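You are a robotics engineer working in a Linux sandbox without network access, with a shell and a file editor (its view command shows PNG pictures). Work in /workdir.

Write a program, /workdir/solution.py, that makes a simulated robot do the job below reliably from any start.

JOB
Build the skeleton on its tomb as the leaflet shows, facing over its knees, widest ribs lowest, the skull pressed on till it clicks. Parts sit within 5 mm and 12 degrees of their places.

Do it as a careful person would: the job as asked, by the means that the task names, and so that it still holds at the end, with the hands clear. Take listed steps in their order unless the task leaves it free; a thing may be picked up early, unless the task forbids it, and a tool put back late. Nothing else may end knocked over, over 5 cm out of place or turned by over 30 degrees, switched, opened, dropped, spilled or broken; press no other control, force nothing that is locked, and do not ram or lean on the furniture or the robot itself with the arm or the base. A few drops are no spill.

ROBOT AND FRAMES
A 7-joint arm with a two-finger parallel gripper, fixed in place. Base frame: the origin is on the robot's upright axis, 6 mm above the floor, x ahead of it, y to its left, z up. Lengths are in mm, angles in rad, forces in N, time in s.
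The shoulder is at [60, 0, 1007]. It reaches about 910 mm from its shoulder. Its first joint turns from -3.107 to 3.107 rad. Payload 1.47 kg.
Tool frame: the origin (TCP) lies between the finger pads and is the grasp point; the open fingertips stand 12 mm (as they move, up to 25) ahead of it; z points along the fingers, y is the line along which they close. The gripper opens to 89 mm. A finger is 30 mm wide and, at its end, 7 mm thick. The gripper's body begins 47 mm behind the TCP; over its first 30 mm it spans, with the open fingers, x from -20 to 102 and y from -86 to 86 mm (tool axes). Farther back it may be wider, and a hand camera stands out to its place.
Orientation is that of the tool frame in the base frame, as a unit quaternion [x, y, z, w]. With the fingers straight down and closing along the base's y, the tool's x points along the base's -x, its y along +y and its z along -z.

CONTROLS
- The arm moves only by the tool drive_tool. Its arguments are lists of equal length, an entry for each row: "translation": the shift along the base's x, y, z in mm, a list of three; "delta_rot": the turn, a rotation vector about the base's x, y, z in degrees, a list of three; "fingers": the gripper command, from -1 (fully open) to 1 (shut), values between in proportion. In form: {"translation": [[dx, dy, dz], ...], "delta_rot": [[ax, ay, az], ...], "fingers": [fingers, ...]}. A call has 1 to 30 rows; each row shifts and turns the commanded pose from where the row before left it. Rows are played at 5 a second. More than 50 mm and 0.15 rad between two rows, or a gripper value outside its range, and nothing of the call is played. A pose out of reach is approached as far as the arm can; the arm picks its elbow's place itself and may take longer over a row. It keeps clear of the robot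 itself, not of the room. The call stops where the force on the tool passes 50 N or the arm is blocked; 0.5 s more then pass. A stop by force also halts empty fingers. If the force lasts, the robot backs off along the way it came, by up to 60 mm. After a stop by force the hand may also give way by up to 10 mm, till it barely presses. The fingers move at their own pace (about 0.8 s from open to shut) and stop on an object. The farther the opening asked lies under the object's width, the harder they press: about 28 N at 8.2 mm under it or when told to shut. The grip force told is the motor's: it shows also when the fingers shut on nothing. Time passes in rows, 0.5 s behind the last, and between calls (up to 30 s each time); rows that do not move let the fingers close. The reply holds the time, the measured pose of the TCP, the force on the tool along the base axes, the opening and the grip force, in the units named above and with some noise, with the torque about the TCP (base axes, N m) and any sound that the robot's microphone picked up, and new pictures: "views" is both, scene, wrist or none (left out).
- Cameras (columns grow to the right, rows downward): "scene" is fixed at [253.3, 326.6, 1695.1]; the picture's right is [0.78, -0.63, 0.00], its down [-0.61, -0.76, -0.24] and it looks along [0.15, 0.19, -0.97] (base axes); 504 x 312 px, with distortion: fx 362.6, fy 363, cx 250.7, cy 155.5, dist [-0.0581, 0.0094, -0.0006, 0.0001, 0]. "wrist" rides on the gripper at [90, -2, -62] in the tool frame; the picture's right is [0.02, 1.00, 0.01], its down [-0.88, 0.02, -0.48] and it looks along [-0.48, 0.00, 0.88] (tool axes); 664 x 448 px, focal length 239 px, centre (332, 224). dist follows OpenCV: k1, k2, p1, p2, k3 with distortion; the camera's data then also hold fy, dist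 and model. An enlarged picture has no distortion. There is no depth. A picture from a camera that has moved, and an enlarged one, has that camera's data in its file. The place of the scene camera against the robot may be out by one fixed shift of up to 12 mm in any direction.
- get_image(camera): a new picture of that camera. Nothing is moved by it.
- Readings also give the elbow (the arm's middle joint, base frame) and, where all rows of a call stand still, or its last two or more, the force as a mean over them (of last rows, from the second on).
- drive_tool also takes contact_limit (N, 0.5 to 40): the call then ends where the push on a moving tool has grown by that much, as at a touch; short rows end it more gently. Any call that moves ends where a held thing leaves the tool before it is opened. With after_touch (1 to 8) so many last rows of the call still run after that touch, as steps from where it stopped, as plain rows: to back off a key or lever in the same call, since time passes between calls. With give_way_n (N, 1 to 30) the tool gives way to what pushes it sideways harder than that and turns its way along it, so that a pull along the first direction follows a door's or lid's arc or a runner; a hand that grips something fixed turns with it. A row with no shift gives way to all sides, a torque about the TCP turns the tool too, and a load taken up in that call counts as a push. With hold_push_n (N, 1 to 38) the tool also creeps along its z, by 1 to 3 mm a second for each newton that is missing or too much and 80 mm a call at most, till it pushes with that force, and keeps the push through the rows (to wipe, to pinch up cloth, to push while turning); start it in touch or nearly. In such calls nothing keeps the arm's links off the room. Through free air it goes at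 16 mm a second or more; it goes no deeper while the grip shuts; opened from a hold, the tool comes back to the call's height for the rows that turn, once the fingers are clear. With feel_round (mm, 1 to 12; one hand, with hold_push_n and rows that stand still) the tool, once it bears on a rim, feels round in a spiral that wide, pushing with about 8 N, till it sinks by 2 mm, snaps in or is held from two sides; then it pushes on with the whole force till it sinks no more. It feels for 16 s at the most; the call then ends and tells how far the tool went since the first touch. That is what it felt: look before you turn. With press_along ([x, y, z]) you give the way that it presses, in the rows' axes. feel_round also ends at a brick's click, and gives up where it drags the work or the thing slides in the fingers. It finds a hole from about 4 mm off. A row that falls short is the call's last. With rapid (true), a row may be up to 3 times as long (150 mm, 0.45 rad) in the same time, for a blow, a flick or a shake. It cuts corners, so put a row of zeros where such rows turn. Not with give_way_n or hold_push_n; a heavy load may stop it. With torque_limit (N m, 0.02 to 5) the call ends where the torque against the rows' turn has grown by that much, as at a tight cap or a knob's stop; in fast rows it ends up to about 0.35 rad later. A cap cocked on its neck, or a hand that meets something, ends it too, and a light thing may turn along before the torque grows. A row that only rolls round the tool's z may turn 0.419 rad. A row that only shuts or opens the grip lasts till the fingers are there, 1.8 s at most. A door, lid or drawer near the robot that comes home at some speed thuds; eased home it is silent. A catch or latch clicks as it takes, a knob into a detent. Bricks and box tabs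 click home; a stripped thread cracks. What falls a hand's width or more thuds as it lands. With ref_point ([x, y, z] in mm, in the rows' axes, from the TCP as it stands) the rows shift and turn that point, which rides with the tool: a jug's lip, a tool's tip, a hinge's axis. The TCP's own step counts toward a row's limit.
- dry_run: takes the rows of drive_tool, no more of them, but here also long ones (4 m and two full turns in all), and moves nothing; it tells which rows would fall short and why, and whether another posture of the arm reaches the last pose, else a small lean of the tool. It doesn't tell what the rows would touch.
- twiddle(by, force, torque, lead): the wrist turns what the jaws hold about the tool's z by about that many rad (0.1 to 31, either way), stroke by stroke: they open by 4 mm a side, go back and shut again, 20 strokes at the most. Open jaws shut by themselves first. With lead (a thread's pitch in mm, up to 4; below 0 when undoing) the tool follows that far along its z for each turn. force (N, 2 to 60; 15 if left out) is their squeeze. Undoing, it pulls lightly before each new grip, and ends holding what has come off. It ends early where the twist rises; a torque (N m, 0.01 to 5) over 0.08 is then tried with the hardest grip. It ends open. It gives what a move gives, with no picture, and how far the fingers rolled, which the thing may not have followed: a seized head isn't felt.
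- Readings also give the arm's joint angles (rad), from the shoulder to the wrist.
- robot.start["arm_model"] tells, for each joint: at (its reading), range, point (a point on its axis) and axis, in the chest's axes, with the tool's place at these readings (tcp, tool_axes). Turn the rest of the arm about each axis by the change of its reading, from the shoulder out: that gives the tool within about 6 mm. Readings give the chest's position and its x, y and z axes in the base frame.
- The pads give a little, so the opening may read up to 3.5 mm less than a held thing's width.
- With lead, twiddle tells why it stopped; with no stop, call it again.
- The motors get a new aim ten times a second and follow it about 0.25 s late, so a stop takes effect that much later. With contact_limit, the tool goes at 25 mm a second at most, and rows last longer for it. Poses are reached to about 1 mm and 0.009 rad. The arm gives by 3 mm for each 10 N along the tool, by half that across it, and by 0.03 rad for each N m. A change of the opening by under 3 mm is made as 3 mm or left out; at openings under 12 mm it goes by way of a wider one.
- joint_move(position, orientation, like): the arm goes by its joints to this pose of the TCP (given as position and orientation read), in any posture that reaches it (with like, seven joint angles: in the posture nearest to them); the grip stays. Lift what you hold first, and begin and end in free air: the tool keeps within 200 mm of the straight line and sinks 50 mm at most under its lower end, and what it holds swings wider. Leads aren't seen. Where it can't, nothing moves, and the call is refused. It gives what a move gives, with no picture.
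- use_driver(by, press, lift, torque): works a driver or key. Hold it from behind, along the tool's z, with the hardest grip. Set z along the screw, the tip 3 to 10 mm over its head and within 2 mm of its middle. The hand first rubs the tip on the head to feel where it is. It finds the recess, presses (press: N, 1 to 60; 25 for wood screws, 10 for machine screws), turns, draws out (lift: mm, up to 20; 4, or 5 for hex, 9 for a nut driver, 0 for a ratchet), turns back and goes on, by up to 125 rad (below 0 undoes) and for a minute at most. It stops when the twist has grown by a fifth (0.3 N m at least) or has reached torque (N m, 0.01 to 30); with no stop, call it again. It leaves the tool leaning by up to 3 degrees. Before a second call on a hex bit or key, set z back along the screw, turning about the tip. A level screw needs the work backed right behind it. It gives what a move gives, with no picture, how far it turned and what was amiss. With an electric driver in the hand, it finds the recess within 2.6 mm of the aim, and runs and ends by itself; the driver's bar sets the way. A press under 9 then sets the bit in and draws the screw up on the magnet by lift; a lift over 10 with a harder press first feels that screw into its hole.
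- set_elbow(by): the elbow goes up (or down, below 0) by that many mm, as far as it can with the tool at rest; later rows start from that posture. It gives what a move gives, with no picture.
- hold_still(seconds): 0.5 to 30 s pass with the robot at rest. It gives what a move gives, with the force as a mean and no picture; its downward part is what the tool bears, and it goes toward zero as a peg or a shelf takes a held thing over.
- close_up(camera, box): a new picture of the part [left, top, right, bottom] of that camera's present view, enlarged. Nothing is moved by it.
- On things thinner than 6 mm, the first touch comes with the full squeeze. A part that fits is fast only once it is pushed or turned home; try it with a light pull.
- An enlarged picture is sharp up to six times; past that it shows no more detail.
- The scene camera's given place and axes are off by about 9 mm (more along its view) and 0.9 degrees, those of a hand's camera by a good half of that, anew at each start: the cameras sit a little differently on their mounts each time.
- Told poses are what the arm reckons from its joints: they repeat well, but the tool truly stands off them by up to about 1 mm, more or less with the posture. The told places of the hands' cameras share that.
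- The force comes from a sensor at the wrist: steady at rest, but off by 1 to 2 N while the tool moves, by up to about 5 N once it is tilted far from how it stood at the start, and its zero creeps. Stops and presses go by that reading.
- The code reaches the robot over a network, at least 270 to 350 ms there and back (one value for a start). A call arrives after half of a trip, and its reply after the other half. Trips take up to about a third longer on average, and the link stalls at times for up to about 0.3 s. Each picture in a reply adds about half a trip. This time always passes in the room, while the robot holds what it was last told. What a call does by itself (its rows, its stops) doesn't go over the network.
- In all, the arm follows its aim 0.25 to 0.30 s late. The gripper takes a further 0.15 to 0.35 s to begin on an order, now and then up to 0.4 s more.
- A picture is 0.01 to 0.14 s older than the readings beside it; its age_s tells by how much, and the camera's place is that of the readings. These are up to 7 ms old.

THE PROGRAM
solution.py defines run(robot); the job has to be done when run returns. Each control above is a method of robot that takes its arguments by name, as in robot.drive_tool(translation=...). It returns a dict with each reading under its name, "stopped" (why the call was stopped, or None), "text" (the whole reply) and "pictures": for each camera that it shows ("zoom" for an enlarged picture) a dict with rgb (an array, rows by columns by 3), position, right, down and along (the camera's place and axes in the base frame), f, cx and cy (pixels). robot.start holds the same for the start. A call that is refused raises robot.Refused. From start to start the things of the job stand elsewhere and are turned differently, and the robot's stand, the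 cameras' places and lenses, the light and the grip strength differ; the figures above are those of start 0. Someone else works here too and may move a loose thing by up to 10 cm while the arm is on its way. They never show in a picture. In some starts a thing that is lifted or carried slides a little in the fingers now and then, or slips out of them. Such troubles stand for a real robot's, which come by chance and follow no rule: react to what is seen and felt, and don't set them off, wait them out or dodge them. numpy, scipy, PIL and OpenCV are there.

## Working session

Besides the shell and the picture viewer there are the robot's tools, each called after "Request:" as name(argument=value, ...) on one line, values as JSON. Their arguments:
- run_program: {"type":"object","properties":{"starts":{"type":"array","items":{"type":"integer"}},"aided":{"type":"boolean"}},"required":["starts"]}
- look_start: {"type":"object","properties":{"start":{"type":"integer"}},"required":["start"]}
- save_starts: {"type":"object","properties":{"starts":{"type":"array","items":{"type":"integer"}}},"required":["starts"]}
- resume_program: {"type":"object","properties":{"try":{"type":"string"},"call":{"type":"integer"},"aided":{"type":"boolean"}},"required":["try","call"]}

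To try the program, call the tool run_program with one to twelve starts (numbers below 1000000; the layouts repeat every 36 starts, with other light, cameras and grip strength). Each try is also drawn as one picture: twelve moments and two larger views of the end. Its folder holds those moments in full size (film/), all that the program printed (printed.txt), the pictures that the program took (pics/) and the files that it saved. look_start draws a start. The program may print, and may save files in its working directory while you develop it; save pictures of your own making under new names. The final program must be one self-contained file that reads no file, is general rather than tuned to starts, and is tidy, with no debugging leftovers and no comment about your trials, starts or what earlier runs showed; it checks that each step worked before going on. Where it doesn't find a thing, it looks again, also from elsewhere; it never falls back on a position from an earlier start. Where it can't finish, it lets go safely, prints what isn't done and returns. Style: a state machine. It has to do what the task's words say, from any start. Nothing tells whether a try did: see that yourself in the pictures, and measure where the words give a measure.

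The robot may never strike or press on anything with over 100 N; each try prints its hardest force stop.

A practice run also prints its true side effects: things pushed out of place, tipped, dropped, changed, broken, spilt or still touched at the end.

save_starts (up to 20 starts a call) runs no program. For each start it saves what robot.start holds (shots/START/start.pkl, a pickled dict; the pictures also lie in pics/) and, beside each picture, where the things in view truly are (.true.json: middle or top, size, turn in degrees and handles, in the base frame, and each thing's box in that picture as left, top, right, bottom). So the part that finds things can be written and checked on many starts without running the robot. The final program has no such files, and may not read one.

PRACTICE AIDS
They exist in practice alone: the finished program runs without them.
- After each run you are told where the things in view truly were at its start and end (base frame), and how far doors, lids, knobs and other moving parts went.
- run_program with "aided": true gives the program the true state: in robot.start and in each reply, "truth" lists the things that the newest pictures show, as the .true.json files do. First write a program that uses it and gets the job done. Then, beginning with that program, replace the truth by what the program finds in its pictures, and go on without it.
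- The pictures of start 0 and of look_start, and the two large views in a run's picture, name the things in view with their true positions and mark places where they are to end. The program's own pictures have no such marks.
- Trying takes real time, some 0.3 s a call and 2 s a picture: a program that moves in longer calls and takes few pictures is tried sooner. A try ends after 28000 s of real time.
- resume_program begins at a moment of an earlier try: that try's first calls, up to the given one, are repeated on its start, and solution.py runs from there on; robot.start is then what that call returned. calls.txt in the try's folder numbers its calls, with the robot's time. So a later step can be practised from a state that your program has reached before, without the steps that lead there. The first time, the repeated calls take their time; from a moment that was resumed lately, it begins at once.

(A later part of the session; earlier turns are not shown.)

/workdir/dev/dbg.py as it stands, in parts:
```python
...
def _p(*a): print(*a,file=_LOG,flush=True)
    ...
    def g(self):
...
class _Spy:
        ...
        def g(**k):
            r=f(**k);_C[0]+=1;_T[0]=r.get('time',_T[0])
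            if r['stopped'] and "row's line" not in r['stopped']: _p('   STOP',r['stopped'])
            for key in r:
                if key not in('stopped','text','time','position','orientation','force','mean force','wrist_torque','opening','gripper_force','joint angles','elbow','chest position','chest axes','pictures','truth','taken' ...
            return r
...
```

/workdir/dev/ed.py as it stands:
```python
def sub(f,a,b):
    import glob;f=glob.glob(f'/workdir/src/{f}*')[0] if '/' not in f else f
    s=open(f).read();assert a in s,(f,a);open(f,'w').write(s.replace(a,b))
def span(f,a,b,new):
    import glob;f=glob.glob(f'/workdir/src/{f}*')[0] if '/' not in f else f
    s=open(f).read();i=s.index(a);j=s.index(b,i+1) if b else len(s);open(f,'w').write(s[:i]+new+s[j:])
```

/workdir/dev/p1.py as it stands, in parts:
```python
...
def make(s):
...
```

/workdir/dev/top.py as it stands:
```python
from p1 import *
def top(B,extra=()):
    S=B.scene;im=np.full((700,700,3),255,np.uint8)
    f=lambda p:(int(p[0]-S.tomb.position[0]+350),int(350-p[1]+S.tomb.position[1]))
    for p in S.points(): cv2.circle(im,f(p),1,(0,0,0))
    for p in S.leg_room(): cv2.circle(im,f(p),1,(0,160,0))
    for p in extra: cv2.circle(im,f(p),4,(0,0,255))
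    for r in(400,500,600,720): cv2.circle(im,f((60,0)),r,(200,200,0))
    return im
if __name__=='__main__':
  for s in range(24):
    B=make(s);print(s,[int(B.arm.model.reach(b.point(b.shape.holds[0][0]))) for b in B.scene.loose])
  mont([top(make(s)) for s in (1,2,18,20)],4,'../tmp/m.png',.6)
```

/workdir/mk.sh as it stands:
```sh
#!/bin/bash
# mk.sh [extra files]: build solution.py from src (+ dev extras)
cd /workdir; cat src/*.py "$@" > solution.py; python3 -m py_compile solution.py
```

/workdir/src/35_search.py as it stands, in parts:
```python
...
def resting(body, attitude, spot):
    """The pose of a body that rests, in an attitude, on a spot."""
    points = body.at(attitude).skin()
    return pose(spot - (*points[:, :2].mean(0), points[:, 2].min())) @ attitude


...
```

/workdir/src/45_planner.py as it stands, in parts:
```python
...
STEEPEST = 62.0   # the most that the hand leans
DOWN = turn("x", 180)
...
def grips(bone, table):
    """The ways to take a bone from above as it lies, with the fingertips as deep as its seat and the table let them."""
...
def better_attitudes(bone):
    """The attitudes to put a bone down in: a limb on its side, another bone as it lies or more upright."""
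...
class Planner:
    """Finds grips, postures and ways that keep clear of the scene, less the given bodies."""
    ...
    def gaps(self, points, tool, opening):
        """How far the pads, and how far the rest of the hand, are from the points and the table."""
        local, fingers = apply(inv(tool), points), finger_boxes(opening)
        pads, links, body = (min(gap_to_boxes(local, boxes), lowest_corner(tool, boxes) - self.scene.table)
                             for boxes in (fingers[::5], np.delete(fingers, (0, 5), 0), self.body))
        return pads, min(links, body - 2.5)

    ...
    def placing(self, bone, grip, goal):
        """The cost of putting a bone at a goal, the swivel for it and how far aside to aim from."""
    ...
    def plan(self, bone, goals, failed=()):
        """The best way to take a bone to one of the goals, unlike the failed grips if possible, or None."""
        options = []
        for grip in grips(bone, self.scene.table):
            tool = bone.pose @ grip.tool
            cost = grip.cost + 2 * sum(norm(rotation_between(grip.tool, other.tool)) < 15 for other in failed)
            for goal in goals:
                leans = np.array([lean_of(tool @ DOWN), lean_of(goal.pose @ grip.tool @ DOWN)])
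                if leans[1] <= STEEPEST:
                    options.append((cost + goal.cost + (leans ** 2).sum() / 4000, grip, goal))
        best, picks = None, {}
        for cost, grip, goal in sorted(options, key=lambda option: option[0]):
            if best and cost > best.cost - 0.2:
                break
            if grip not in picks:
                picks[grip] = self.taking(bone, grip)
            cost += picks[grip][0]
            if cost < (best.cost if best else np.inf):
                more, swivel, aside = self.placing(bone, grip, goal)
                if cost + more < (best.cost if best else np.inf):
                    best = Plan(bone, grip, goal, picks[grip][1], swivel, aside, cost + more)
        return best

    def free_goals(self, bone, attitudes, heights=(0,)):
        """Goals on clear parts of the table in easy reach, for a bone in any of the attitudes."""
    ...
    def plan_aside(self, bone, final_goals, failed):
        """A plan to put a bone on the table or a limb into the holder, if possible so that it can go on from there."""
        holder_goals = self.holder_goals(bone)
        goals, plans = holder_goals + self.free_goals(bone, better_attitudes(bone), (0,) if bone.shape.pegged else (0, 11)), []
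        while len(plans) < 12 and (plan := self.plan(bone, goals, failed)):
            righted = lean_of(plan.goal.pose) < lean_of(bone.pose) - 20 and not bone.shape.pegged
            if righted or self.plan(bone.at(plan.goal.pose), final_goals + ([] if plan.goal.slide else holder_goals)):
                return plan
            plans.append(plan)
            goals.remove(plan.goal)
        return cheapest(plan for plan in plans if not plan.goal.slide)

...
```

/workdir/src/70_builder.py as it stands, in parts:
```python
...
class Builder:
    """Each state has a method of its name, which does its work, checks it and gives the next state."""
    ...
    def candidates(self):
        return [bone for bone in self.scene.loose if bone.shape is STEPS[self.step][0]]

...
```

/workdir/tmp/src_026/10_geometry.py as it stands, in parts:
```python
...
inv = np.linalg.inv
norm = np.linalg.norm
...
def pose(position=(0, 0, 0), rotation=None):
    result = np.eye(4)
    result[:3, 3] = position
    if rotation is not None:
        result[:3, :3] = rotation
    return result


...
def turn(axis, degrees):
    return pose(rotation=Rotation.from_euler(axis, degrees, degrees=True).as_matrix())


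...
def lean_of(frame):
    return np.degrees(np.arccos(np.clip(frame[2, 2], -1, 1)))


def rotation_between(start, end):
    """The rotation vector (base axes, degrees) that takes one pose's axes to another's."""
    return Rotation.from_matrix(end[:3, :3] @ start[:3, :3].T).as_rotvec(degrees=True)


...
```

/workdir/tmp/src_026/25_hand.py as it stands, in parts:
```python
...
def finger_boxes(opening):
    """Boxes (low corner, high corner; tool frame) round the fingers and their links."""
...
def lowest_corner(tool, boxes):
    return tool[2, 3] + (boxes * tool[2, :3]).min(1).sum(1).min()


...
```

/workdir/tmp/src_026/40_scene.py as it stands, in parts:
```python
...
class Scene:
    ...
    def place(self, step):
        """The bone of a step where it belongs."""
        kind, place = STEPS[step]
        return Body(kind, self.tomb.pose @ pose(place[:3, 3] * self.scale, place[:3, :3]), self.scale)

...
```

```bash
cd /workdir/dev && cat > x1.py <<'EOF'
from p2 import *
import collections
for step,att in((8,turn('x',90)),(2,turn('x',180))):
    B=make(5);S=B.scene
    for st in range(step): S.loose.remove(B.candidates()[0]);S.placed[st]=inv(S.tomb.pose)@S.place(st).pose
    b=B.candidates()[0];m=b.middle;m[2]=S.table;b.pose=resting(b,att,m)
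    P=Planner(B.arm,S,b);G=list(grips(b,S.table));print(len(G),collections.Counter(round(g.width) for g in G))
    A=better_attitudes(b);print([lean_of(a) for a in A])
    for a in A[1:]:
      for h in(0,11,16,22):
        gl=P.free_goals(b,[a],(h,))[:8];gs=[g for g in G if lean_of(a@g.tool@DOWN)<=62]
        print(round(lean_of(a)),h,len(gs),np.max([min(P.gaps(P.known[:1],gl[0].pose@g.tool,g.opening-4)) for g in gs] or [-99]),sum(P.placing(b,g,x)[0]<np.inf for g in gs[::9] for x in gl))
EOF
timeout 500 python3 x1.py
```

```text
240 Counter({13: 240})
[np.float64(89.99999999999999), np.float64(33.999999999999986), np.float64(0.0)]
34 0 168 -6.70196665453102 0
34 11 168 4.29803334546898 44
34 16 168 9.29803334546898 47
34 22 168 15.29803334546898 49
0 0 0 -99 0
0 11 0 -99 0
0 16 0 -99 0
0 22 0 -99 0
82 Counter({21: 82})
[np.float64(180.0), np.float64(124.00000000000003), np.float64(90.00000000000003), np.float64(60.000000000000036)]
124 0 58 -8.320053285975519 0
124 11 58 2.6799467140244815 3
124 16 58 7.6799467140244815 10
124 22 58 13.679946714024481 14
90 0 0 -99 0
90 11 0 -99 0
90 16 0 -99 0
90 22 0 -99 0
60 0 0 -99 0
60 11 0 -99 0
60 16 0 -99 0
60 22 0 -99 0
```

```bash
cd /workdir/dev && cat > e.py <<'EOF'
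from ed import *
span('45','        options = []\n        for grip in grips','            if grip not in picks','''        options, table = [], self.scene.table
        for grip in grips(bone, table):
            cost = grip.cost + lean_of(bone.pose @ grip.tool @ DOWN) ** 2 / 4000
            cost += 2 * sum(norm(rotation_between(grip.tool, other.tool)) < 15 for other in failed)
            fingers = finger_boxes(grip.opening - 4)
            for goal in goals:
                tool = goal.pose @ grip.tool
                if lean_of(tool @ DOWN) <= STEEPEST and lowest_corner(tool, fingers) > table:
                    options.append((cost + goal.cost + lean_of(tool @ DOWN) ** 2 / 4000, grip, goal))
        best, picks, rivals = None, {}, 0
        for cost, grip, goal in sorted(options, key=lambda option: option[0]):
            if best and (cost > best.cost - 0.2 or rivals > 400):
                break
''')
sub('45','''                more, swivel, aside = self.placing(bone, grip, goal)
''','''                rivals += best is not None
                more, swivel, aside = self.placing(bone, grip, goal)
''')
sub('45','(0, 11))','(0, 13))')
EOF
python3 e.py; cat pa.sh; export OMP_NUM_THREADS=1; (timeout 570 python3 p2.py 6 shoS  > ../tmp/a.txt 2>&1 &  timeout 570 python3 p2.py 4 pelU ver > ../tmp/b.txt 2>&1; wait); cat ../tmp/a.txt ../tmp/b.txt
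```

```text
cd /workdir/dev; (timeout 570 python3 p1.py 0 1 2 3 4 5 6 7 8 9 10 11 > ../tmp/a.txt &  timeout 570 python3 p1.py 12 13 14 15 16 17 18 19 20 21 22 23 > ../tmp/b.txt; wait); cat ../tmp/a.txt ../tmp/b.txt
shoS 4 / 4 0: g49 A0/56>34^ ok0/0 | 6: g5 A10/57>34^ ok0/0 11s | 12: g33 A0/56>34^ ok0/0 | 18: g70 A0/56>34^ ok0/0
pelU 6 / 6 0: g31 A30/61>124^ A0/56>34 ok45/45 15s | 4: g9 N A30/61>124^ A5/51>34 ok35/35 11s | 8: g12 A0/56>124^ A20/36>34 ok40/40 28s | 12: g61 A25/60>124^ A20/36>34 ok40/40 52s | 16: g17 A30/61>124^ A20/36>34 ok35/35 | 20: g67 A0/56>124^ A20/36>34 ok50/50 26s
ver 5 / 6 0: g10 A14/57>34 ok30/30 | 4: g21 A5/56>34 ok35/35 | 8: g11 N N N N N | 12: g39 A13/57>34 ok25/25 | 16: g45 A5/56>34 ok35/35 | 20: g59 A11/57>34 ok25/25
```

```bash
cd /workdir && cat > dev/drop.py <<'EOF'


# ======== practice only: open the fingers on the way, to exercise the recovery
_rng=np.random.default_rng(0);_left=[None];_todo=[]
_SETS=[[1,6,9],[2,8,10],[4,9,11],[0,8,11]]
_carry=Builder.carry
def _carry2(self):
    if self.step in _todo and self.plan.goal.step is not None:
        _todo.remove(self.step);_left[0]=int(_rng.integers(2,22))
    try: return _carry(self)
    finally:
        if _left[0] is not None: _todo.append(self.step+1)
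        _left[0]=None
Builder.carry=_carry2
class _Dropper:
    def __init__(s,r): s._r=r;s.start=r.start;s.Refused=r.Refused
    def __getattr__(s,n): return getattr(s._r,n)
    def drive_tool(s,**k):
        n=len(k['fingers'])
        if _left[0] is None: return s._r.drive_tool(**k)
        if _left[0]>n: _left[0]-=n;return s._r.drive_tool(**k)
        m=_left[0];_left[0]=None
        r=s._r.drive_tool(**{a:b[:m] for a,b in k.items()});z=[[0,0,0]]*12
        r=s._r.drive_tool(translation=z,delta_rot=z,fingers=[max(-1,1-2*(r['opening']+16)/88.9)]*6+[1]*6)
        r['stopped']=f'INJECTED DROP at {r["position"]}';return r
_run2=run
def run(robot):
    global _rng
    seed=int(abs(robot.start['position'][0])*10);_rng=np.random.default_rng(seed);_todo.extend(_SETS[seed%len(_SETS)]);_p('drops',_todo)
    _run2(_Dropper(robot))
EOF
./mk.sh dev/dbg.py dev/drop.py; python3 - <<'EOF'
import pickle
for s in range(9,24): print(s,int(abs(pickle.load(open(f'/workdir/shots/{s}/start.pkl','rb'))['position'][0])*10)%4,end='; ')
EOF
```

```text
9 0; 10 3; 11 1; 12 2; 13 1; 14 2; 15 0; 16 2; 17 2; 18 1; 19 3; 20 0; 21 2; 22 3; 23 2; 
```

Request:
run_program(starts=[9,11,12,19])

```text
start 9: the program ran to its end; ended at 1486 s after 769 calls; force stops 0; side effects: none; picture: runs/027_start9/film.png
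truly, at the start (base frame, mm): stone tomb middle [325.0, 357.0, 818.0], turned -91.0 degrees; pelvis middle [387.0, 505.0, 745.0], turned -121.0 degrees; vertebra middle [429.0, 502.0, 740.0], turned -73.0 degrees; vertebra middle [192.0, 309.0, 740.0], turned -137.0 degrees; wide rib ring middle [508.0, 264.0, 742.0], turned -22.0 degrees; middle rib ring middle [371.0, 237.0, 742.0], turned 147.0 degrees; narrow rib ring middle [392.0, 161.0, 742.0], turned -57.0 degrees; shoulder bone middle [491.0, 375.0, 741.0], turned -105.0 degrees; skeleton leg middle [158.0, 459.0, 777.0], turned -56.0 degrees; skeleton arm middle [228.0, 483.0, 824.0], turned -56.0 degrees; skeleton leg middle [183.0, 422.0, 777.0], turned -56.0 degrees; skeleton arm middle [262.0, 506.0, 824.0], turned -56.0 degrees; skull middle [269.0, 592.0, 757.0], turned 158.0 degrees; limb holder middle [230.0, 480.0, 768.0], turned -56.0 degrees
truly, at the end (base frame, mm): stone tomb middle [326.0, 357.0, 818.0], turned -91.0 degrees; pelvis middle [338.0, 357.0, 810.0], turned 89.0 degrees; vertebra middle [339.0, 357.0, 824.0], turned 89.0 degrees; vertebra middle [339.0, 357.0, 834.0], turned 89.0 degrees; wide rib ring middle [325.0, 357.0, 845.0], turned -91.0 degrees; middle rib ring middle [326.0, 357.0, 858.0], turned 89.0 degrees; narrow rib ring middle [328.0, 357.0, 871.0], turned -91.0 degrees; shoulder bone middle [339.0, 357.0, 884.0], turned -91.0 degrees; skeleton leg middle [282.0, 377.0, 777.0], turned -91.0 degrees; skeleton arm middle [339.0, 409.0, 914.0], turned 89.0 degrees; skeleton leg middle [281.0, 338.0, 777.0], turned -91.0 degrees; skeleton arm middle [338.0, 305.0, 914.0], turned -91.0 degrees; skull middle [336.0, 357.0, 913.0], turned -91.0 degrees
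APPROACH: the pelvis is no longer as it was
CARRY: the arm was stopped on its way
CARRY: the arm was stopped on its way
CARRY: the arm was stopped on its way
All bones are on the tomb and the skull has clicked.

start 11: the program ran to its end; ended at 1856 s after 983 calls; force stops 0; side effects: none; picture: runs/027_start11/film.png
truly, at the start (base frame, mm): stone tomb middle [434.0, 389.0, 833.0], turned -57.0 degrees; pelvis middle [168.0, 430.0, 750.0], turned 162.0 degrees; vertebra middle [249.0, 560.0, 745.0], turned -34.0 degrees; vertebra middle [407.0, 219.0, 745.0], turned -96.0 degrees; wide rib ring middle [321.0, 314.0, 747.0], turned -20.0 degrees; middle rib ring middle [465.0, 281.0, 747.0], turned -97.0 degrees; narrow rib ring middle [637.0, 329.0, 747.0], turned 57.0 degrees; shoulder bone middle [464.0, 523.0, 746.0], turned -144.0 degrees; skeleton leg middle [279.0, 490.0, 786.0], turned -48.0 degrees; skeleton arm middle [352.0, 528.0, 839.0], turned -48.0 degrees; skeleton leg middle [313.0, 453.0, 786.0], turned -48.0 degrees; skeleton arm middle [386.0, 559.0, 839.0], turned -48.0 degrees; skull middle [523.0, 302.0, 763.0], turned 157.0 degrees; limb holder middle [355.0, 525.0, 776.0], turned -48.0 degrees
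truly, at the end (base frame, mm): stone tomb middle [434.0, 389.0, 833.0], turned -57.0 degrees; pelvis middle [447.0, 398.0, 823.0], turned 123.0 degrees; vertebra middle [446.0, 397.0, 839.0], turned 123.0 degrees; wide rib ring middle [434.0, 390.0, 863.0], turned -58.0 degrees; middle rib ring middle [435.0, 390.0, 878.0], turned -58.0 degrees; narrow rib ring middle [436.0, 391.0, 892.0], turned -57.0 degrees; shoulder bone middle [447.0, 397.0, 907.0], turned -58.0 degrees; skeleton leg middle [381.0, 381.0, 786.0], turned -57.0 degrees; skeleton arm middle [414.0, 448.0, 937.0], turned 122.0 degrees; skeleton leg middle [405.0, 344.0, 786.0], turned -57.0 degrees; skeleton arm middle [503.0, 238.0, 746.0], turned -39.0 degrees; skull middle [444.0, 396.0, 939.0], turned -57.0 degrees; limb holder middle [355.0, 525.0, 776.0], turned -47.0 degrees; skeleton leaflet middle [614.0, 632.0, 876.0], turned -34.0 degrees
CARRY: the arm was stopped on its way
CARRY: the arm was stopped on its way
CARRY: the arm was stopped on its way
AIM: the arm is not seen well in the fingers
Not done: arm

start 12: the program ran to its end; ended at 1654 s after 932 calls; force stops 0; side effects: none; picture: runs/027_start12/film.png
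truly, at the start (base frame, mm): stone tomb middle [413.0, 423.0, 833.0], turned 12.0 degrees; pelvis middle [137.0, 451.0, 759.0], turned 28.0 degrees; vertebra middle [379.0, 231.0, 755.0], turned -14.0 degrees; vertebra middle [358.0, 307.0, 755.0], turned -29.0 degrees; wide rib ring middle [533.0, 338.0, 756.0], turned 34.0 degrees; middle rib ring middle [571.0, 440.0, 756.0], turned -40.0 degrees; narrow rib ring middle [477.0, 245.0, 756.0], turned 77.0 degrees; shoulder bone middle [420.0, 142.0, 756.0], turned -122.0 degrees; skeleton leg middle [269.0, 576.0, 792.0], turned -51.0 degrees; skeleton arm middle [336.0, 606.0, 839.0], turned -51.0 degrees; skeleton leg middle [297.0, 541.0, 792.0], turned -51.0 degrees; skeleton arm middle [369.0, 632.0, 839.0], turned -51.0 degrees; skull middle [264.0, 447.0, 771.0], turned -5.0 degrees
truly, at the end (base frame, mm): stone tomb middle [413.0, 423.0, 833.0], turned 12.0 degrees; pelvis middle [410.0, 436.0, 825.0], turned -168.0 degrees; vertebra middle [285.0, 332.0, 755.0], turned -101.0 degrees; vertebra middle [410.0, 436.0, 839.0], turned 12.0 degrees; wide rib ring middle [533.0, 338.0, 756.0], turned 34.0 degrees; middle rib ring middle [571.0, 440.0, 756.0], turned -40.0 degrees; narrow rib ring middle [477.0, 245.0, 756.0], turned 77.0 degrees; shoulder bone middle [420.0, 142.0, 756.0], turned -122.0 degrees; skeleton leg middle [403.0, 376.0, 792.0], turned 12.0 degrees; skeleton arm middle [336.0, 606.0, 839.0], turned -51.0 degrees; skeleton leg middle [442.0, 384.0, 792.0], turned 12.0 degrees; skeleton arm middle [368.0, 632.0, 839.0], turned -51.0 degrees; skull middle [264.0, 447.0, 771.0], turned -5.0 degrees; limb holder middle [338.0, 603.0, 783.0], turned -51.0 degrees; pumpkin knob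 middle [253.0, 681.0, 764.0], turned 164.0 degrees; battery candle middle [189.0, 693.0, 784.0], turned 113.0 degrees
CARRY: the arm was stopped on its way
Not done: vertebra, wide ribs, middle ribs, narrow ribs, shoulder bone, skull, arm, arm, the skull's click

start 19: the program ran to its end; ended at 1994 s after 1056 calls; force stops 0; side effects: none; picture: runs/027_start19/film.png
truly, at the start (base frame, mm): stone tomb middle [327.0, 386.0, 827.0], turned -136.0 degrees; pelvis middle [485.0, 449.0, 746.0], turned -30.0 degrees; vertebra middle [506.0, 254.0, 742.0], turned -93.0 degrees; vertebra middle [488.0, 360.0, 742.0], turned -23.0 degrees; wide rib ring middle [142.0, 475.0, 743.0], turned -117.0 degrees; middle rib ring middle [543.0, 560.0, 743.0], turned 71.0 degrees; narrow rib ring middle [549.0, 418.0, 743.0], turned 2.0 degrees; shoulder bone middle [402.0, 323.0, 743.0], turned -98.0 degrees; skeleton leg middle [205.0, 593.0, 781.0], turned -50.0 degrees; skeleton arm middle [278.0, 627.0, 833.0], turned -50.0 degrees; skeleton leg middle [236.0, 556.0, 781.0], turned -50.0 degrees; skeleton arm middle [313.0, 656.0, 833.0], turned -50.0 degrees; skull middle [427.0, 569.0, 759.0], turned 106.0 degrees; limb holder middle [281.0, 624.0, 772.0], turned -50.0 degrees; battery candle middle [162.0, 713.0, 773.0], turned -169.0 degrees
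truly, at the end (base frame, mm): stone tomb middle [327.0, 386.0, 827.0], turned -135.0 degrees; pelvis middle [337.0, 377.0, 817.0], turned -135.0 degrees; vertebra middle [337.0, 376.0, 833.0], turned 134.0 degrees; vertebra middle [337.0, 376.0, 844.0], turned -135.0 degrees; wide rib ring middle [327.0, 386.0, 856.0], turned -135.0 degrees; middle rib ring middle [328.0, 386.0, 871.0], turned -135.0 degrees; narrow rib ring middle [329.0, 385.0, 885.0], turned -135.0 degrees; shoulder bone middle [337.0, 376.0, 899.0], turned -135.0 degrees; skeleton leg middle [278.0, 405.0, 781.0], turned -135.0 degrees; skeleton arm middle [446.0, 308.0, 743.0], turned 47.0 degrees; skeleton leg middle [309.0, 435.0, 781.0], turned -135.0 degrees; skeleton arm middle [295.0, 335.0, 928.0], turned -135.0 degrees; skull middle [335.0, 378.0, 930.0], turned -136.0 degrees; limb holder middle [280.0, 623.0, 772.0], turned -51.0 degrees; skeleton leaflet middle [606.0, 689.0, 860.0], turned -39.0 degrees; pumpkin knob middle [252.0, 726.0, 751.0], turned 120.0 degrees
CARRY: the arm was stopped on its way
CARRY: the arm was stopped on its way
SURVEY: the tomb is not found
AIM: the shoulder bone is no longer where it was
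AIM: the shoulder bone is no longer where it was
ADAPT: the arm has slid too far in the fingers
NUDGE: there is no way to take the arm
Not done: arm
```

```bash
cd /workdir; cat > lg.sh <<'EOF'
#!/bin/bash
# lg.sh run : digest of a log from the first trouble on
awk '/STOP|!!|thud/{f=1} f' runs/$1/log.txt | grep -E 'STOP|!!|thud|plan |spot|NUDGE|LEAVE|END' | grep -v KEY.*stopped | sed -E 's/ +/ /g; s/ x \[.*//; s/; the commanded.*//' | cut -c1-130
EOF
chmod +x lg.sh; for s in 9 11 12 19; do echo == $s; ./lg.sh 027_start$s | head -42; done
```

```text
== 9
 !! Setback('the pelvis is no longer as it was')
 spot [385.5 570.7 734.8] pelvis 0.78 [385.5 568.8 735.1] yaw 55 lean 0
 plan pelvis w 51.6 mid [-5. 0. 13.2] lean 35/35 sw 0.0/0.0 aside 22 to 2 cost 3.30
 STOP INJECTED DROP at [386.2, 559.9, 807.9]
 !! Setback('the arm was stopped on its way')
 spot [365.5 586.7 734.8] pelvis 0.76 [364.6 584.7 734.9] yaw 32 lean 0
 plan pelvis w 51.6 mid [ 5. 0. 17.] lean 25/25 sw 0.0/0.0 aside 21 to 2 cost 3.77
 plan vertebra w 19.1 mid [-9. 0. 21.] lean 35/35 sw 0.0/0.0 aside 21 to 3 cost 3.04
 plan vertebra w 19.1 mid [-9. 0. 20.3] lean 25/25 sw 0.0/0.0 aside 19 to 4 cost 2.63
 plan wide ribs w 53.4 mid [ 0. 0. 16.4] lean 5/5 sw 0.0/0.0 aside 15 to 5 cost 2.18
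 plan middle ribs w 44.2 mid [ 0. 0. 16.4] lean 0/0 sw 0.0/0.0 aside 36 to 6 cost 2.16
 STOP INJECTED DROP at [394.6, 298.2, 855.2]
 KEY c368 heard : thud
 !! Setback('the arm was stopped on its way')
 spot [421.5 726.7 734.8] middle ribs 0.38 [412.1 716.3 738.5] yaw -58 lean 81
 spot [389.5 310.7 734.8] middle ribs 0.76 [385.4 307.2 735. ] yaw 40 lean 0
 plan middle ribs w 44.2 mid [-9. 0. 19.] lean 30/30 sw 0.0/0.0 aside 20 to 6 cost 2.61
 plan narrow ribs w 37.5 mid [ 0. 0. 18.4] lean 5/5 sw 0.0/0.0 aside 24 to 7 cost 2.48
 plan shoulder bone w 16.2 mid [ 0. 0. 20.2] lean 5/5 sw 0.0/0.0 aside 48 to 8 cost 2.39
 plan skull w 37.0 mid [ 0. 0. 10.2] lean 0/0 sw 0.0/0.0 aside 26 to 9 cost 0.69
 STOP INJECTED DROP at [367.1, 515.6, 815.8]
 !! Setback('the arm was stopped on its way')
 spot [445.5 426.7 734.8] skull 0.81 [454.6 406. 758.1] yaw -155 lean 92
 plan skull w 37.0 mid [ 5. 0. 17.6] lean 31/31 sw 0.0/0.0 aside 25 to None cost 7.21
[1143s c575] LEAVE step 9
 spot [429.5 218.7 734.8] skull 0.85 [409.6 232.7 758.6] yaw 53 lean 92
 plan skull w 37.0 mid [ 5. 0. 18.9] lean 44/50 sw 0.0/0.0 aside 34 to 9 cost 3.78
 plan arm w 9.4 mid [ 0. 0. 10.8] lean 3/1 sw 0.0/0.0 aside 15 to 10 cost 1.62
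 plan arm w 9.4 mid [ 0. 0. 10.8] lean 3/1 sw 0.0/0.0 aside 15 to 11 cost 0.70
END 1485s calls 766 cpu 146
== 11
 STOP INJECTED DROP at [218.7, 390.5, 839.8]
 !! Setback('the arm was stopped on its way')
 spot [202.3 354.9 739.3] pelvis 0.84 [204. 354.8 739.6] yaw 23 lean 0
 plan pelvis w 21.4 mid [-5. 0. 16.5] lean 40/40 sw 0.0/0.0 aside 44 to 2 cost 1.93
 plan vertebra w 21.4 mid [-9. 0. 19.9] lean 40/40 sw 0.0/0.0 aside 23 to 3 cost 2.64
 plan vertebra w 21.4 mid [-9. 0. 19.7] lean 35/35 sw 0.0/0.0 aside 22 to 4 cost 2.82
 plan wide ribs w 48.4 mid [-9. 0. 17.] lean 25/25 sw 0.0/0.0 aside 44 to 5 cost 2.76
 plan middle ribs w 45.2 mid [ 0. 0. 16.5] lean 5/5 sw 0.0/0.0 aside 33 to 6 cost 3.11
 plan narrow ribs w 38.9 mid [ 0. 0. 17.3] lean 5/5 sw 0.0/0.0 aside 16 to 7 cost 2.02
 plan shoulder bone w 18.2 mid [-5. 0. 19.7] lean 10/10 sw 0.7/0.0 aside 50 to 8 cost 3.47
 STOP INJECTED DROP at [506.0, 466.6, 863.1]
 KEY c375 heard : thud
 !! Setback('the arm was stopped on its way')
 spot [526.3 450.9 739.3] shoulder bone 0.97 [499.8 463.4 739.8] yaw 152 lean 0
 plan shoulder bone w 18.2 mid [-9. 0. 20.3] lean 25/25 sw 0.0/0.0 aside 50 to 8 cost 2.63
 plan skull w 41.6 mid [5. 0. 9.7] lean 10/10 sw 0.0/0.7 aside 32 to 9 cost 1.51
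 plan arm w 10.6 mid [ 0. 0. 13.9] lean 2/5 sw 0.0/0.0 aside 15 to 10 cost 1.76
 STOP INJECTED DROP at [519.7, 462.7, 938.1]
 KEY c502 heard : thud
 !! Setback('the arm was stopped on its way')
 spot [618.3 350.9 739.3] arm 0.86 [586.9 406.6 747.6] yaw -113 lean 90
 plan arm w 10.6 mid [ 0. 0. 10.9] lean 13/10 sw 0.0/0.0 aside 15 to 11 cost 30.77
 plan arm w 13.1 mid [ 0. 0. 21.5] lean 4/4 sw 0.0/0.0 aside 15 to None cost 18.73
[1187s c615] LEAVE step 10
 plan arm w 13.1 mid [ 0. 0. 21.1] lean 4/4 sw 0.0/0.0 aside 15 to None cost 18.53
[1216s c631] LEAVE step 10
 plan arm w 13.1 mid [ 0. 0. 21.] lean 4/4 sw 0.0/0.0 aside 15 to None cost 18.48
[1245s c647] LEAVE step 10
 plan arm w 13.1 mid [ 0. 0. 21.] lean 4/4 sw 0.0/0.0 aside 15 to None cost 18.49
[1274s c663] LEAVE step 10
 plan arm w 13.1 mid [ 0. 0. 21.] lean 4/4 sw 0.0/0.0 aside 15 to None cost 18.47
[1304s c679] LEAVE step 10
 plan arm w 13.1 mid [ 0. 0. 21.] lean 4/4 sw 0.0/0.0 aside 15 to None cost 18.45
[1333s c695] LEAVE step 10
 plan arm w 13.1 mid [ 0. 0. 21.] lean 4/4 sw 0.0/0.0 aside 15 to None cost 18.49
[1363s c711] LEAVE step 10
 plan arm w 13.1 mid [ 0. 0. 21.] lean 4/4 sw 0.0/0.0 aside 15 to None cost 18.46
[1393s c727] LEAVE step 10
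 plan arm w 13.1 mid [ 0. 0. 21.] lean 4/4 sw 0.0/0.0 aside 15 to None cost 18.48
[1422s c743] LEAVE step 10
 plan arm w 13.1 mid [ 0. 0. 21.] lean 4/4 sw 0.0/0.0 aside 15 to None cost 18.48
[1452s c759] LEAVE step 10
== 12
 STOP INJECTED DROP at [456.2, 326.5, 839.6]
 !! Setback('the arm was stopped on its way')
 spot [428.6 332.7 749.7] vertebra 0.95 [430.2 330.3 760. ] yaw 103 lean 179
[484s c254] NUDGE step 4
 spot [416.6 320.7 749.7] vertebra 0.99 [416. 320. 760.3] yaw -88 lean 180
[573s c306] NUDGE step 4
 spot [384.6 276.7 749.7] vertebra 0.98 [385.7 274.8 760.1] yaw 0 lean 179
[669s c361] NUDGE step 4
 spot [328.6 292.7 749.7] vertebra 0.95 [329.6 291.7 760.3] yaw 85 lean 180
[760s c411] NUDGE step 4
 spot [288.6 332.7 749.7] vertebra 0.97 [289.8 331.1 760.4] yaw -10 lean 180
[843s c461] NUDGE step 4
 spot [328.6 292.7 749.7] vertebra 0.96 [328.9 291.5 760.2] yaw 79 lean 180
[930s c510] NUDGE step 4
 spot [288.6 332.7 749.7] vertebra 0.95 [288.7 330.9 760.5] yaw -101 lean 179
[1012s c559] NUDGE step 4
 spot [328.6 292.7 749.7] vertebra 0.95 [327.2 291.1 760.2] yaw -13 lean 179
[1108s c615] NUDGE step 4
 spot [376.6 260.7 749.7] vertebra 0.96 [375.9 262.4 760.3] yaw -107 lean 179
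[1194s c665] NUDGE step 4
 spot [328.6 292.7 749.7] vertebra 0.97 [326.3 291.9 760.3] yaw 71 lean 180
[1282s c716] NUDGE step 4
 spot [376.6 264.7 749.7] vertebra 0.90 [375.9 262.8 760. ] yaw 161 lean 178
[1363s c765] NUDGE step 4
 spot [328.6 292.7 749.7] vertebra 0.96 [326.3 292.7 760.6] yaw 70 lean 179
[1448s c816] NUDGE step 4
 spot [284.6 332.7 749.7] vertebra 0.99 [285.3 332.3 760.4] yaw 72 lean 179
[1544s c872] NUDGE step 4
 spot [324.6 292.7 749.7] vertebra 0.96 [325. 292.5 760.3] yaw -102 lean 179
[1626s c921] NUDGE step 4
END 1654s calls 931 cpu 143
== 19
 STOP INJECTED DROP at [394.8, 314.5, 885.4]
 KEY c313 heard : thud
 !! Setback('the arm was stopped on its way')
 spot [407.8 308.8 738.2] shoulder bone 0.78 [376.9 315.8 738.2] yaw 166 lean 0
 plan shoulder bone w 17.6 mid [-5. 0. 20.] lean 10/10 sw 0.0/0.0 aside 50 to 8 cost 2.32
 plan skull w 40.2 mid [0. 0. 9.9] lean 0/0 sw 0.0/0.0 aside 29 to 9 cost 0.69
 plan arm w 10.2 mid [ 0. 0. 13.9] lean 3/0 sw 0.0/0.0 aside 15 to 10 cost 2.54
 plan arm w 10.2 mid [ 0. 0. 10.9] lean 3/0 sw 0.0/1.1 aside 15 to 11 cost 1.58
 STOP INJECTED DROP at [312.6, 571.6, 899.0]
 KEY c465 heard : thud
 !! Setback('the arm was stopped on its way')
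 !! Setback('the tomb is not found')
 spot [347.8 556.8 738.2] arm 0.88 [324.3 565. 769.2] yaw -20 lean 75
 plan arm w 8.8 mid [12. 0. 20.6] lean 35/40 sw 0.0/0.0 aside 0 to 11 cost 8.51
 !! Setback('the shoulder bone is no longer where it was')
 spot [471.8 332.8 738.2] arm 0.83 [460.7 313.7 769.3] yaw 60 lean 74
 plan arm w 8.8 mid [12. 0. 20.2] lean 29/45 sw 0.0/0.0 aside 0 to 11 cost 10.55
 !! Setback('the shoulder bone is no longer where it was')
 spot [423.8 288.8 738.2] arm 0.73 [422.7 283.5 745.5] yaw 29 lean 90
 plan arm w 11.7 mid [-12. 0. 21.5] lean 34/34 sw 1.1/0.0 aside 15 to None cost 21.94
[1422s c766] LEAVE step 11
 plan arm w 11.7 mid [-12. 0. 20.3] lean 40/40 sw 0.0/0.0 aside 15 to None cost 20.80
[1452s c782] LEAVE step 11
 plan arm w 11.7 mid [-12. 0. 20.] lean 41/41 sw 0.0/0.0 aside 15 to None cost 20.75
[1482s c798] LEAVE step 11
 plan arm w 11.7 mid [-9. 0. 21.8] lean 36/36 sw 0.0/0.0 aside 15 to None cost 20.63
[1512s c814] LEAVE step 11
 plan arm w 11.7 mid [-9. 0. 21.5] lean 36/36 sw 0.0/0.0 aside 15 to None cost 20.46
[1543s c830] LEAVE step 11
 plan arm w 11.7 mid [-9. 0. 21.6] lean 36/36 sw 0.0/0.0 aside 15 to None cost 20.51
[1574s c846] LEAVE step 11
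 plan arm w 11.7 mid [-9. 0. 21.5] lean 36/36 sw 0.0/0.0 aside 15 to None cost 20.45
[1604s c862] LEAVE step 11
 plan arm w 11.7 mid [-9. 0. 21.6] lean 37/37 sw 0.7/0.0 aside 15 to None cost 21.23
[1643s c883] LEAVE step 11
 plan arm w 11.7 mid [-9. 0. 21.8] lean 37/37 sw 0.0/0.0 aside 15 to None cost 20.65
[1673s c899] LEAVE step 11
 plan arm w 11.7 mid [-9. 0. 21.6] lean 38/38 sw 0.0/0.0 aside 15 to None cost 20.56
[1704s c915] LEAVE step 11
 plan arm w 11.7 mid [-9. 0. 21.9] lean 39/39 sw 0.0/0.0 aside 15 to None cost 20.74
[1734s c931] LEAVE step 11
 plan arm w 11.7 mid [-9. 0. 21.7] lean 41/41 sw 0.0/0.0 aside 15 to None cost 20.68
```

```bash
cd /workdir && awk '/INJECTED DROP at \[312/{f=1} f' runs/027_start19/log.txt | grep -v -E 'travel|find_holder|drive True' | cut -c1-150 | head -48; grep -B48 -A3 'not seen well' runs/027_start11/log.txt | grep -v 'measure_hold arm 0.[0-2]' | cut -c1-170 | tail -22
```

```text
   STOP INJECTED DROP at [312.6, 571.6, 899.0]
   KEY c465 heard : thud
   drive False err [-0.  -0.2 -0.1] F [ 0.7 -0.1  0.1] op 0.0
  !! Setback('the arm was stopped on its way')
[900s c465] RECOVER step 11
[907s c468] SURVEY step 11
   fit#151 find_tomb tomb 0.19 d [-0.8  0.6  0. ] r [ 0.  0. -2.] 
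  !! Setback('the tomb is not found')
[961s c504] RECOVER step 11
[967s c507] SURVEY step 11
   fit#152 find_tomb tomb 0.77 d [ 0.1 -0.3  0. ] r [ 0.   0.  -0.1] 
   spot [347.8 556.8 738.2] arm 0.88 [324.3 565.  769.2] yaw -20 lean 75
   cpu 8.3
[1054s c563] CHOOSE step 11
   plan arm w 8.8 mid [12.   0.  20.6] lean 35/40 sw 0.0/0.0 aside 0 to 11 cost 8.51 x [0.8 0.  0.6]
[1054s c563] APPROACH step 11
   fit#161 measure_loose arm 0.82 d [ 2.  -0.7  0.2] r [-0.2 -1.2  0.1] 
[1066s c567] GRIP step 11
[1074s c570] CARRY step 11
[1094s c581] AIM step 11
   fit#162 measure_hold arm 0.92 d [ 0.3 -1.2 -0.4] r [ 1.3 -1.1  0.1] 
   fit#163 measure_hold arm 0.92 d [ 0.2 -1.2 -0.4] r [ 1.4 -1.2  0.1] 
   fit#164 measure_seat shoulder bone 0.00 d [0. 0. 0.] r [0. 0. 0.] 
  !! Setback('the shoulder bone is no longer where it was')
[1094s c583] RECOVER step 11
   KEY c592 stopped in row 16 : the force on the tool changed by as much as was asked; the commanded pose now lies on the row's line, as far along as 
   drive False err [-0.1  0.4 19.8] F [0.6 0.1 0.3] op 9.6
[1122s c594] SURVEY step 11
   fit#165 find_tomb tomb 0.78 d [-0.  -0.2  0. ] r [0.  0.  0.1] 
   spot [471.8 332.8 738.2] arm 0.83 [460.7 313.7 769.3] yaw 60 lean 74
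   cpu 8.0
[1206s c649] CHOOSE step 11
   plan arm w 8.8 mid [12.   0.  20.2] lean 29/45 sw 0.0/0.0 aside 0 to 11 cost 10.55 x [0.7 0.  0.7]
[1206s c649] APPROACH step 11
   fit#174 measure_loose arm 0.96 d [0.8 0.7 0.2] r [ 0.2  0.2 -0.5] 
[1217s c653] GRIP step 11
[1225s c656] CARRY step 11
[1243s c664] AIM step 11
   fit#175 measure_hold arm 0.98 d [ 0.2  0.7 -0.2] r [-1.3 -0.  -0.1] 
   fit#176 measure_hold arm 0.98 d [ 0.4  0.7 -0.2] r [-1.4  0.  -0.1] 
   fit#177 measure_seat shoulder bone 0.21 d [ 2.5  0.9 -0. ] r [-0.  -0.   2.9] 
  !! Setback('the shoulder bone is no longer where it was')
[1243s c666] RECOVER step 11
   KEY c687 stopped in row 16 : the force on the tool changed by as much as was asked; the commanded pose now lies on the row's line, as far along as 
   drive False err [-0.1  0.1 19. ] F [0.3 0.1 0.9] op 9.6
[1287s c689] SURVEY step 11
   fit#178 find_tomb tomb 0.90 d [-0.3  0.4  0. ] r [ 0.   0.  -0.1] 
   spot [423.8 288.8 738.2] arm 0.73 [422.7 283.5 745.5] yaw 29 lean 90
[1506s c788] AIM step 10
   fit#170 measure_hold arm 0.33 d [ 0.4  0.2 -0.1] r [-2.6 -2.8 -0.3] 
   fit#171 measure_hold arm 0.36 d [ 2.3  0.8 -1.2] r [-2.5 -1.7 -1. ] 
   fit#172 measure_hold arm 0.44 d [ 0.8  0.5 -7.6] r [ 0.7 -6.3 -0.5] 
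   fit#173 measure_hold arm 0.36 d [1.4 0.8 6.8] r [-2.4 10.2 -1.3] 
   fit#180 measure_hold arm 0.31 d [ 2.   0.9 -0.8] r [-6.4  1.7 -2.7] 
   fit#182 measure_hold arm 0.38 d [-0.9  0.3  6.1] r [-10.    1.9  -2.2] 
   fit#185 measure_hold arm 0.36 d [-3.3  0.4 -1.3] r [-3.  -5.2  0.3] 
   fit#186 measure_hold arm 0.39 d [-3.6  1.9 -0.9] r [ 5.5 -0.6 -0.6] 
   fit#187 measure_hold arm 0.32 d [-2.4  1.1  4.8] r [-6.5  1.6 -3. ] 
   fit#192 measure_hold arm 0.44 d [6.5 0.5 0.4] r [ 0.8  5.6 -0.3] 
   fit#193 measure_hold arm 0.43 d [ 6.2  0.6 -7.2] r [ 2.5 -2.  -0.7] 
   fit#199 measure_hold arm 0.45 d [1.7 0.5 5.3] r [ 0.7  5.7 -0.5] 
   fit#200 measure_hold arm 0.43 d [ 1.4  0.6 -2.3] r [ 2.5 -1.9 -0.8] 
   fit#203 measure_hold arm 0.30 d [  9.5   0.3 -12.3] r [ -1.4 -31.3   1.4] 
   fit#208 measure_hold arm 0.32 d [ 1.1  0.2 -7. ] r [ 5.4 -7.5  3.6] 
   fit#210 measure_hold arm 0.39 d [-0.3  0.5  0.1] r [1.3 3.1 2.2] 
   fit#212 measure_hold arm 0.45 d [-5.3  0.3  7.4] r [-12.5  10.7  -5.7] 
  !! Setback('the arm is not seen well in the fingers')
[1506s c789] RECOVER step 10
   drive True err [0.1 0.  0.1] F [-0.5  0.3 -0.2] op 12.7
     travel [490. 228. 799.] -> [513. 230. 813.] lean 10 () want [ 0.46  0.27  0.    2.25  0.1   0.46 -0.34] got [ 0.44  0.27  0.02  2.25  0.08  0.46 -0.33] c795
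```

```bash
cd /workdir && python3 - <<'EOF'
import cv2,numpy as np
r=lambda s,n:cv2.imread(f'runs/027_start{s}/f{n:03d}.jpg')
a=np.hstack([r(19,151),r(19,174),r(11,170)]);b=np.hstack([r(19,164),r(19,177)[:,:664]])
cv2.imwrite('tmp/m.png',cv2.resize(np.vstack([a,b]),None,fx=.72,fy=.72,interpolation=cv2.INTER_AREA))
EOF
```

```text
(no output)
```

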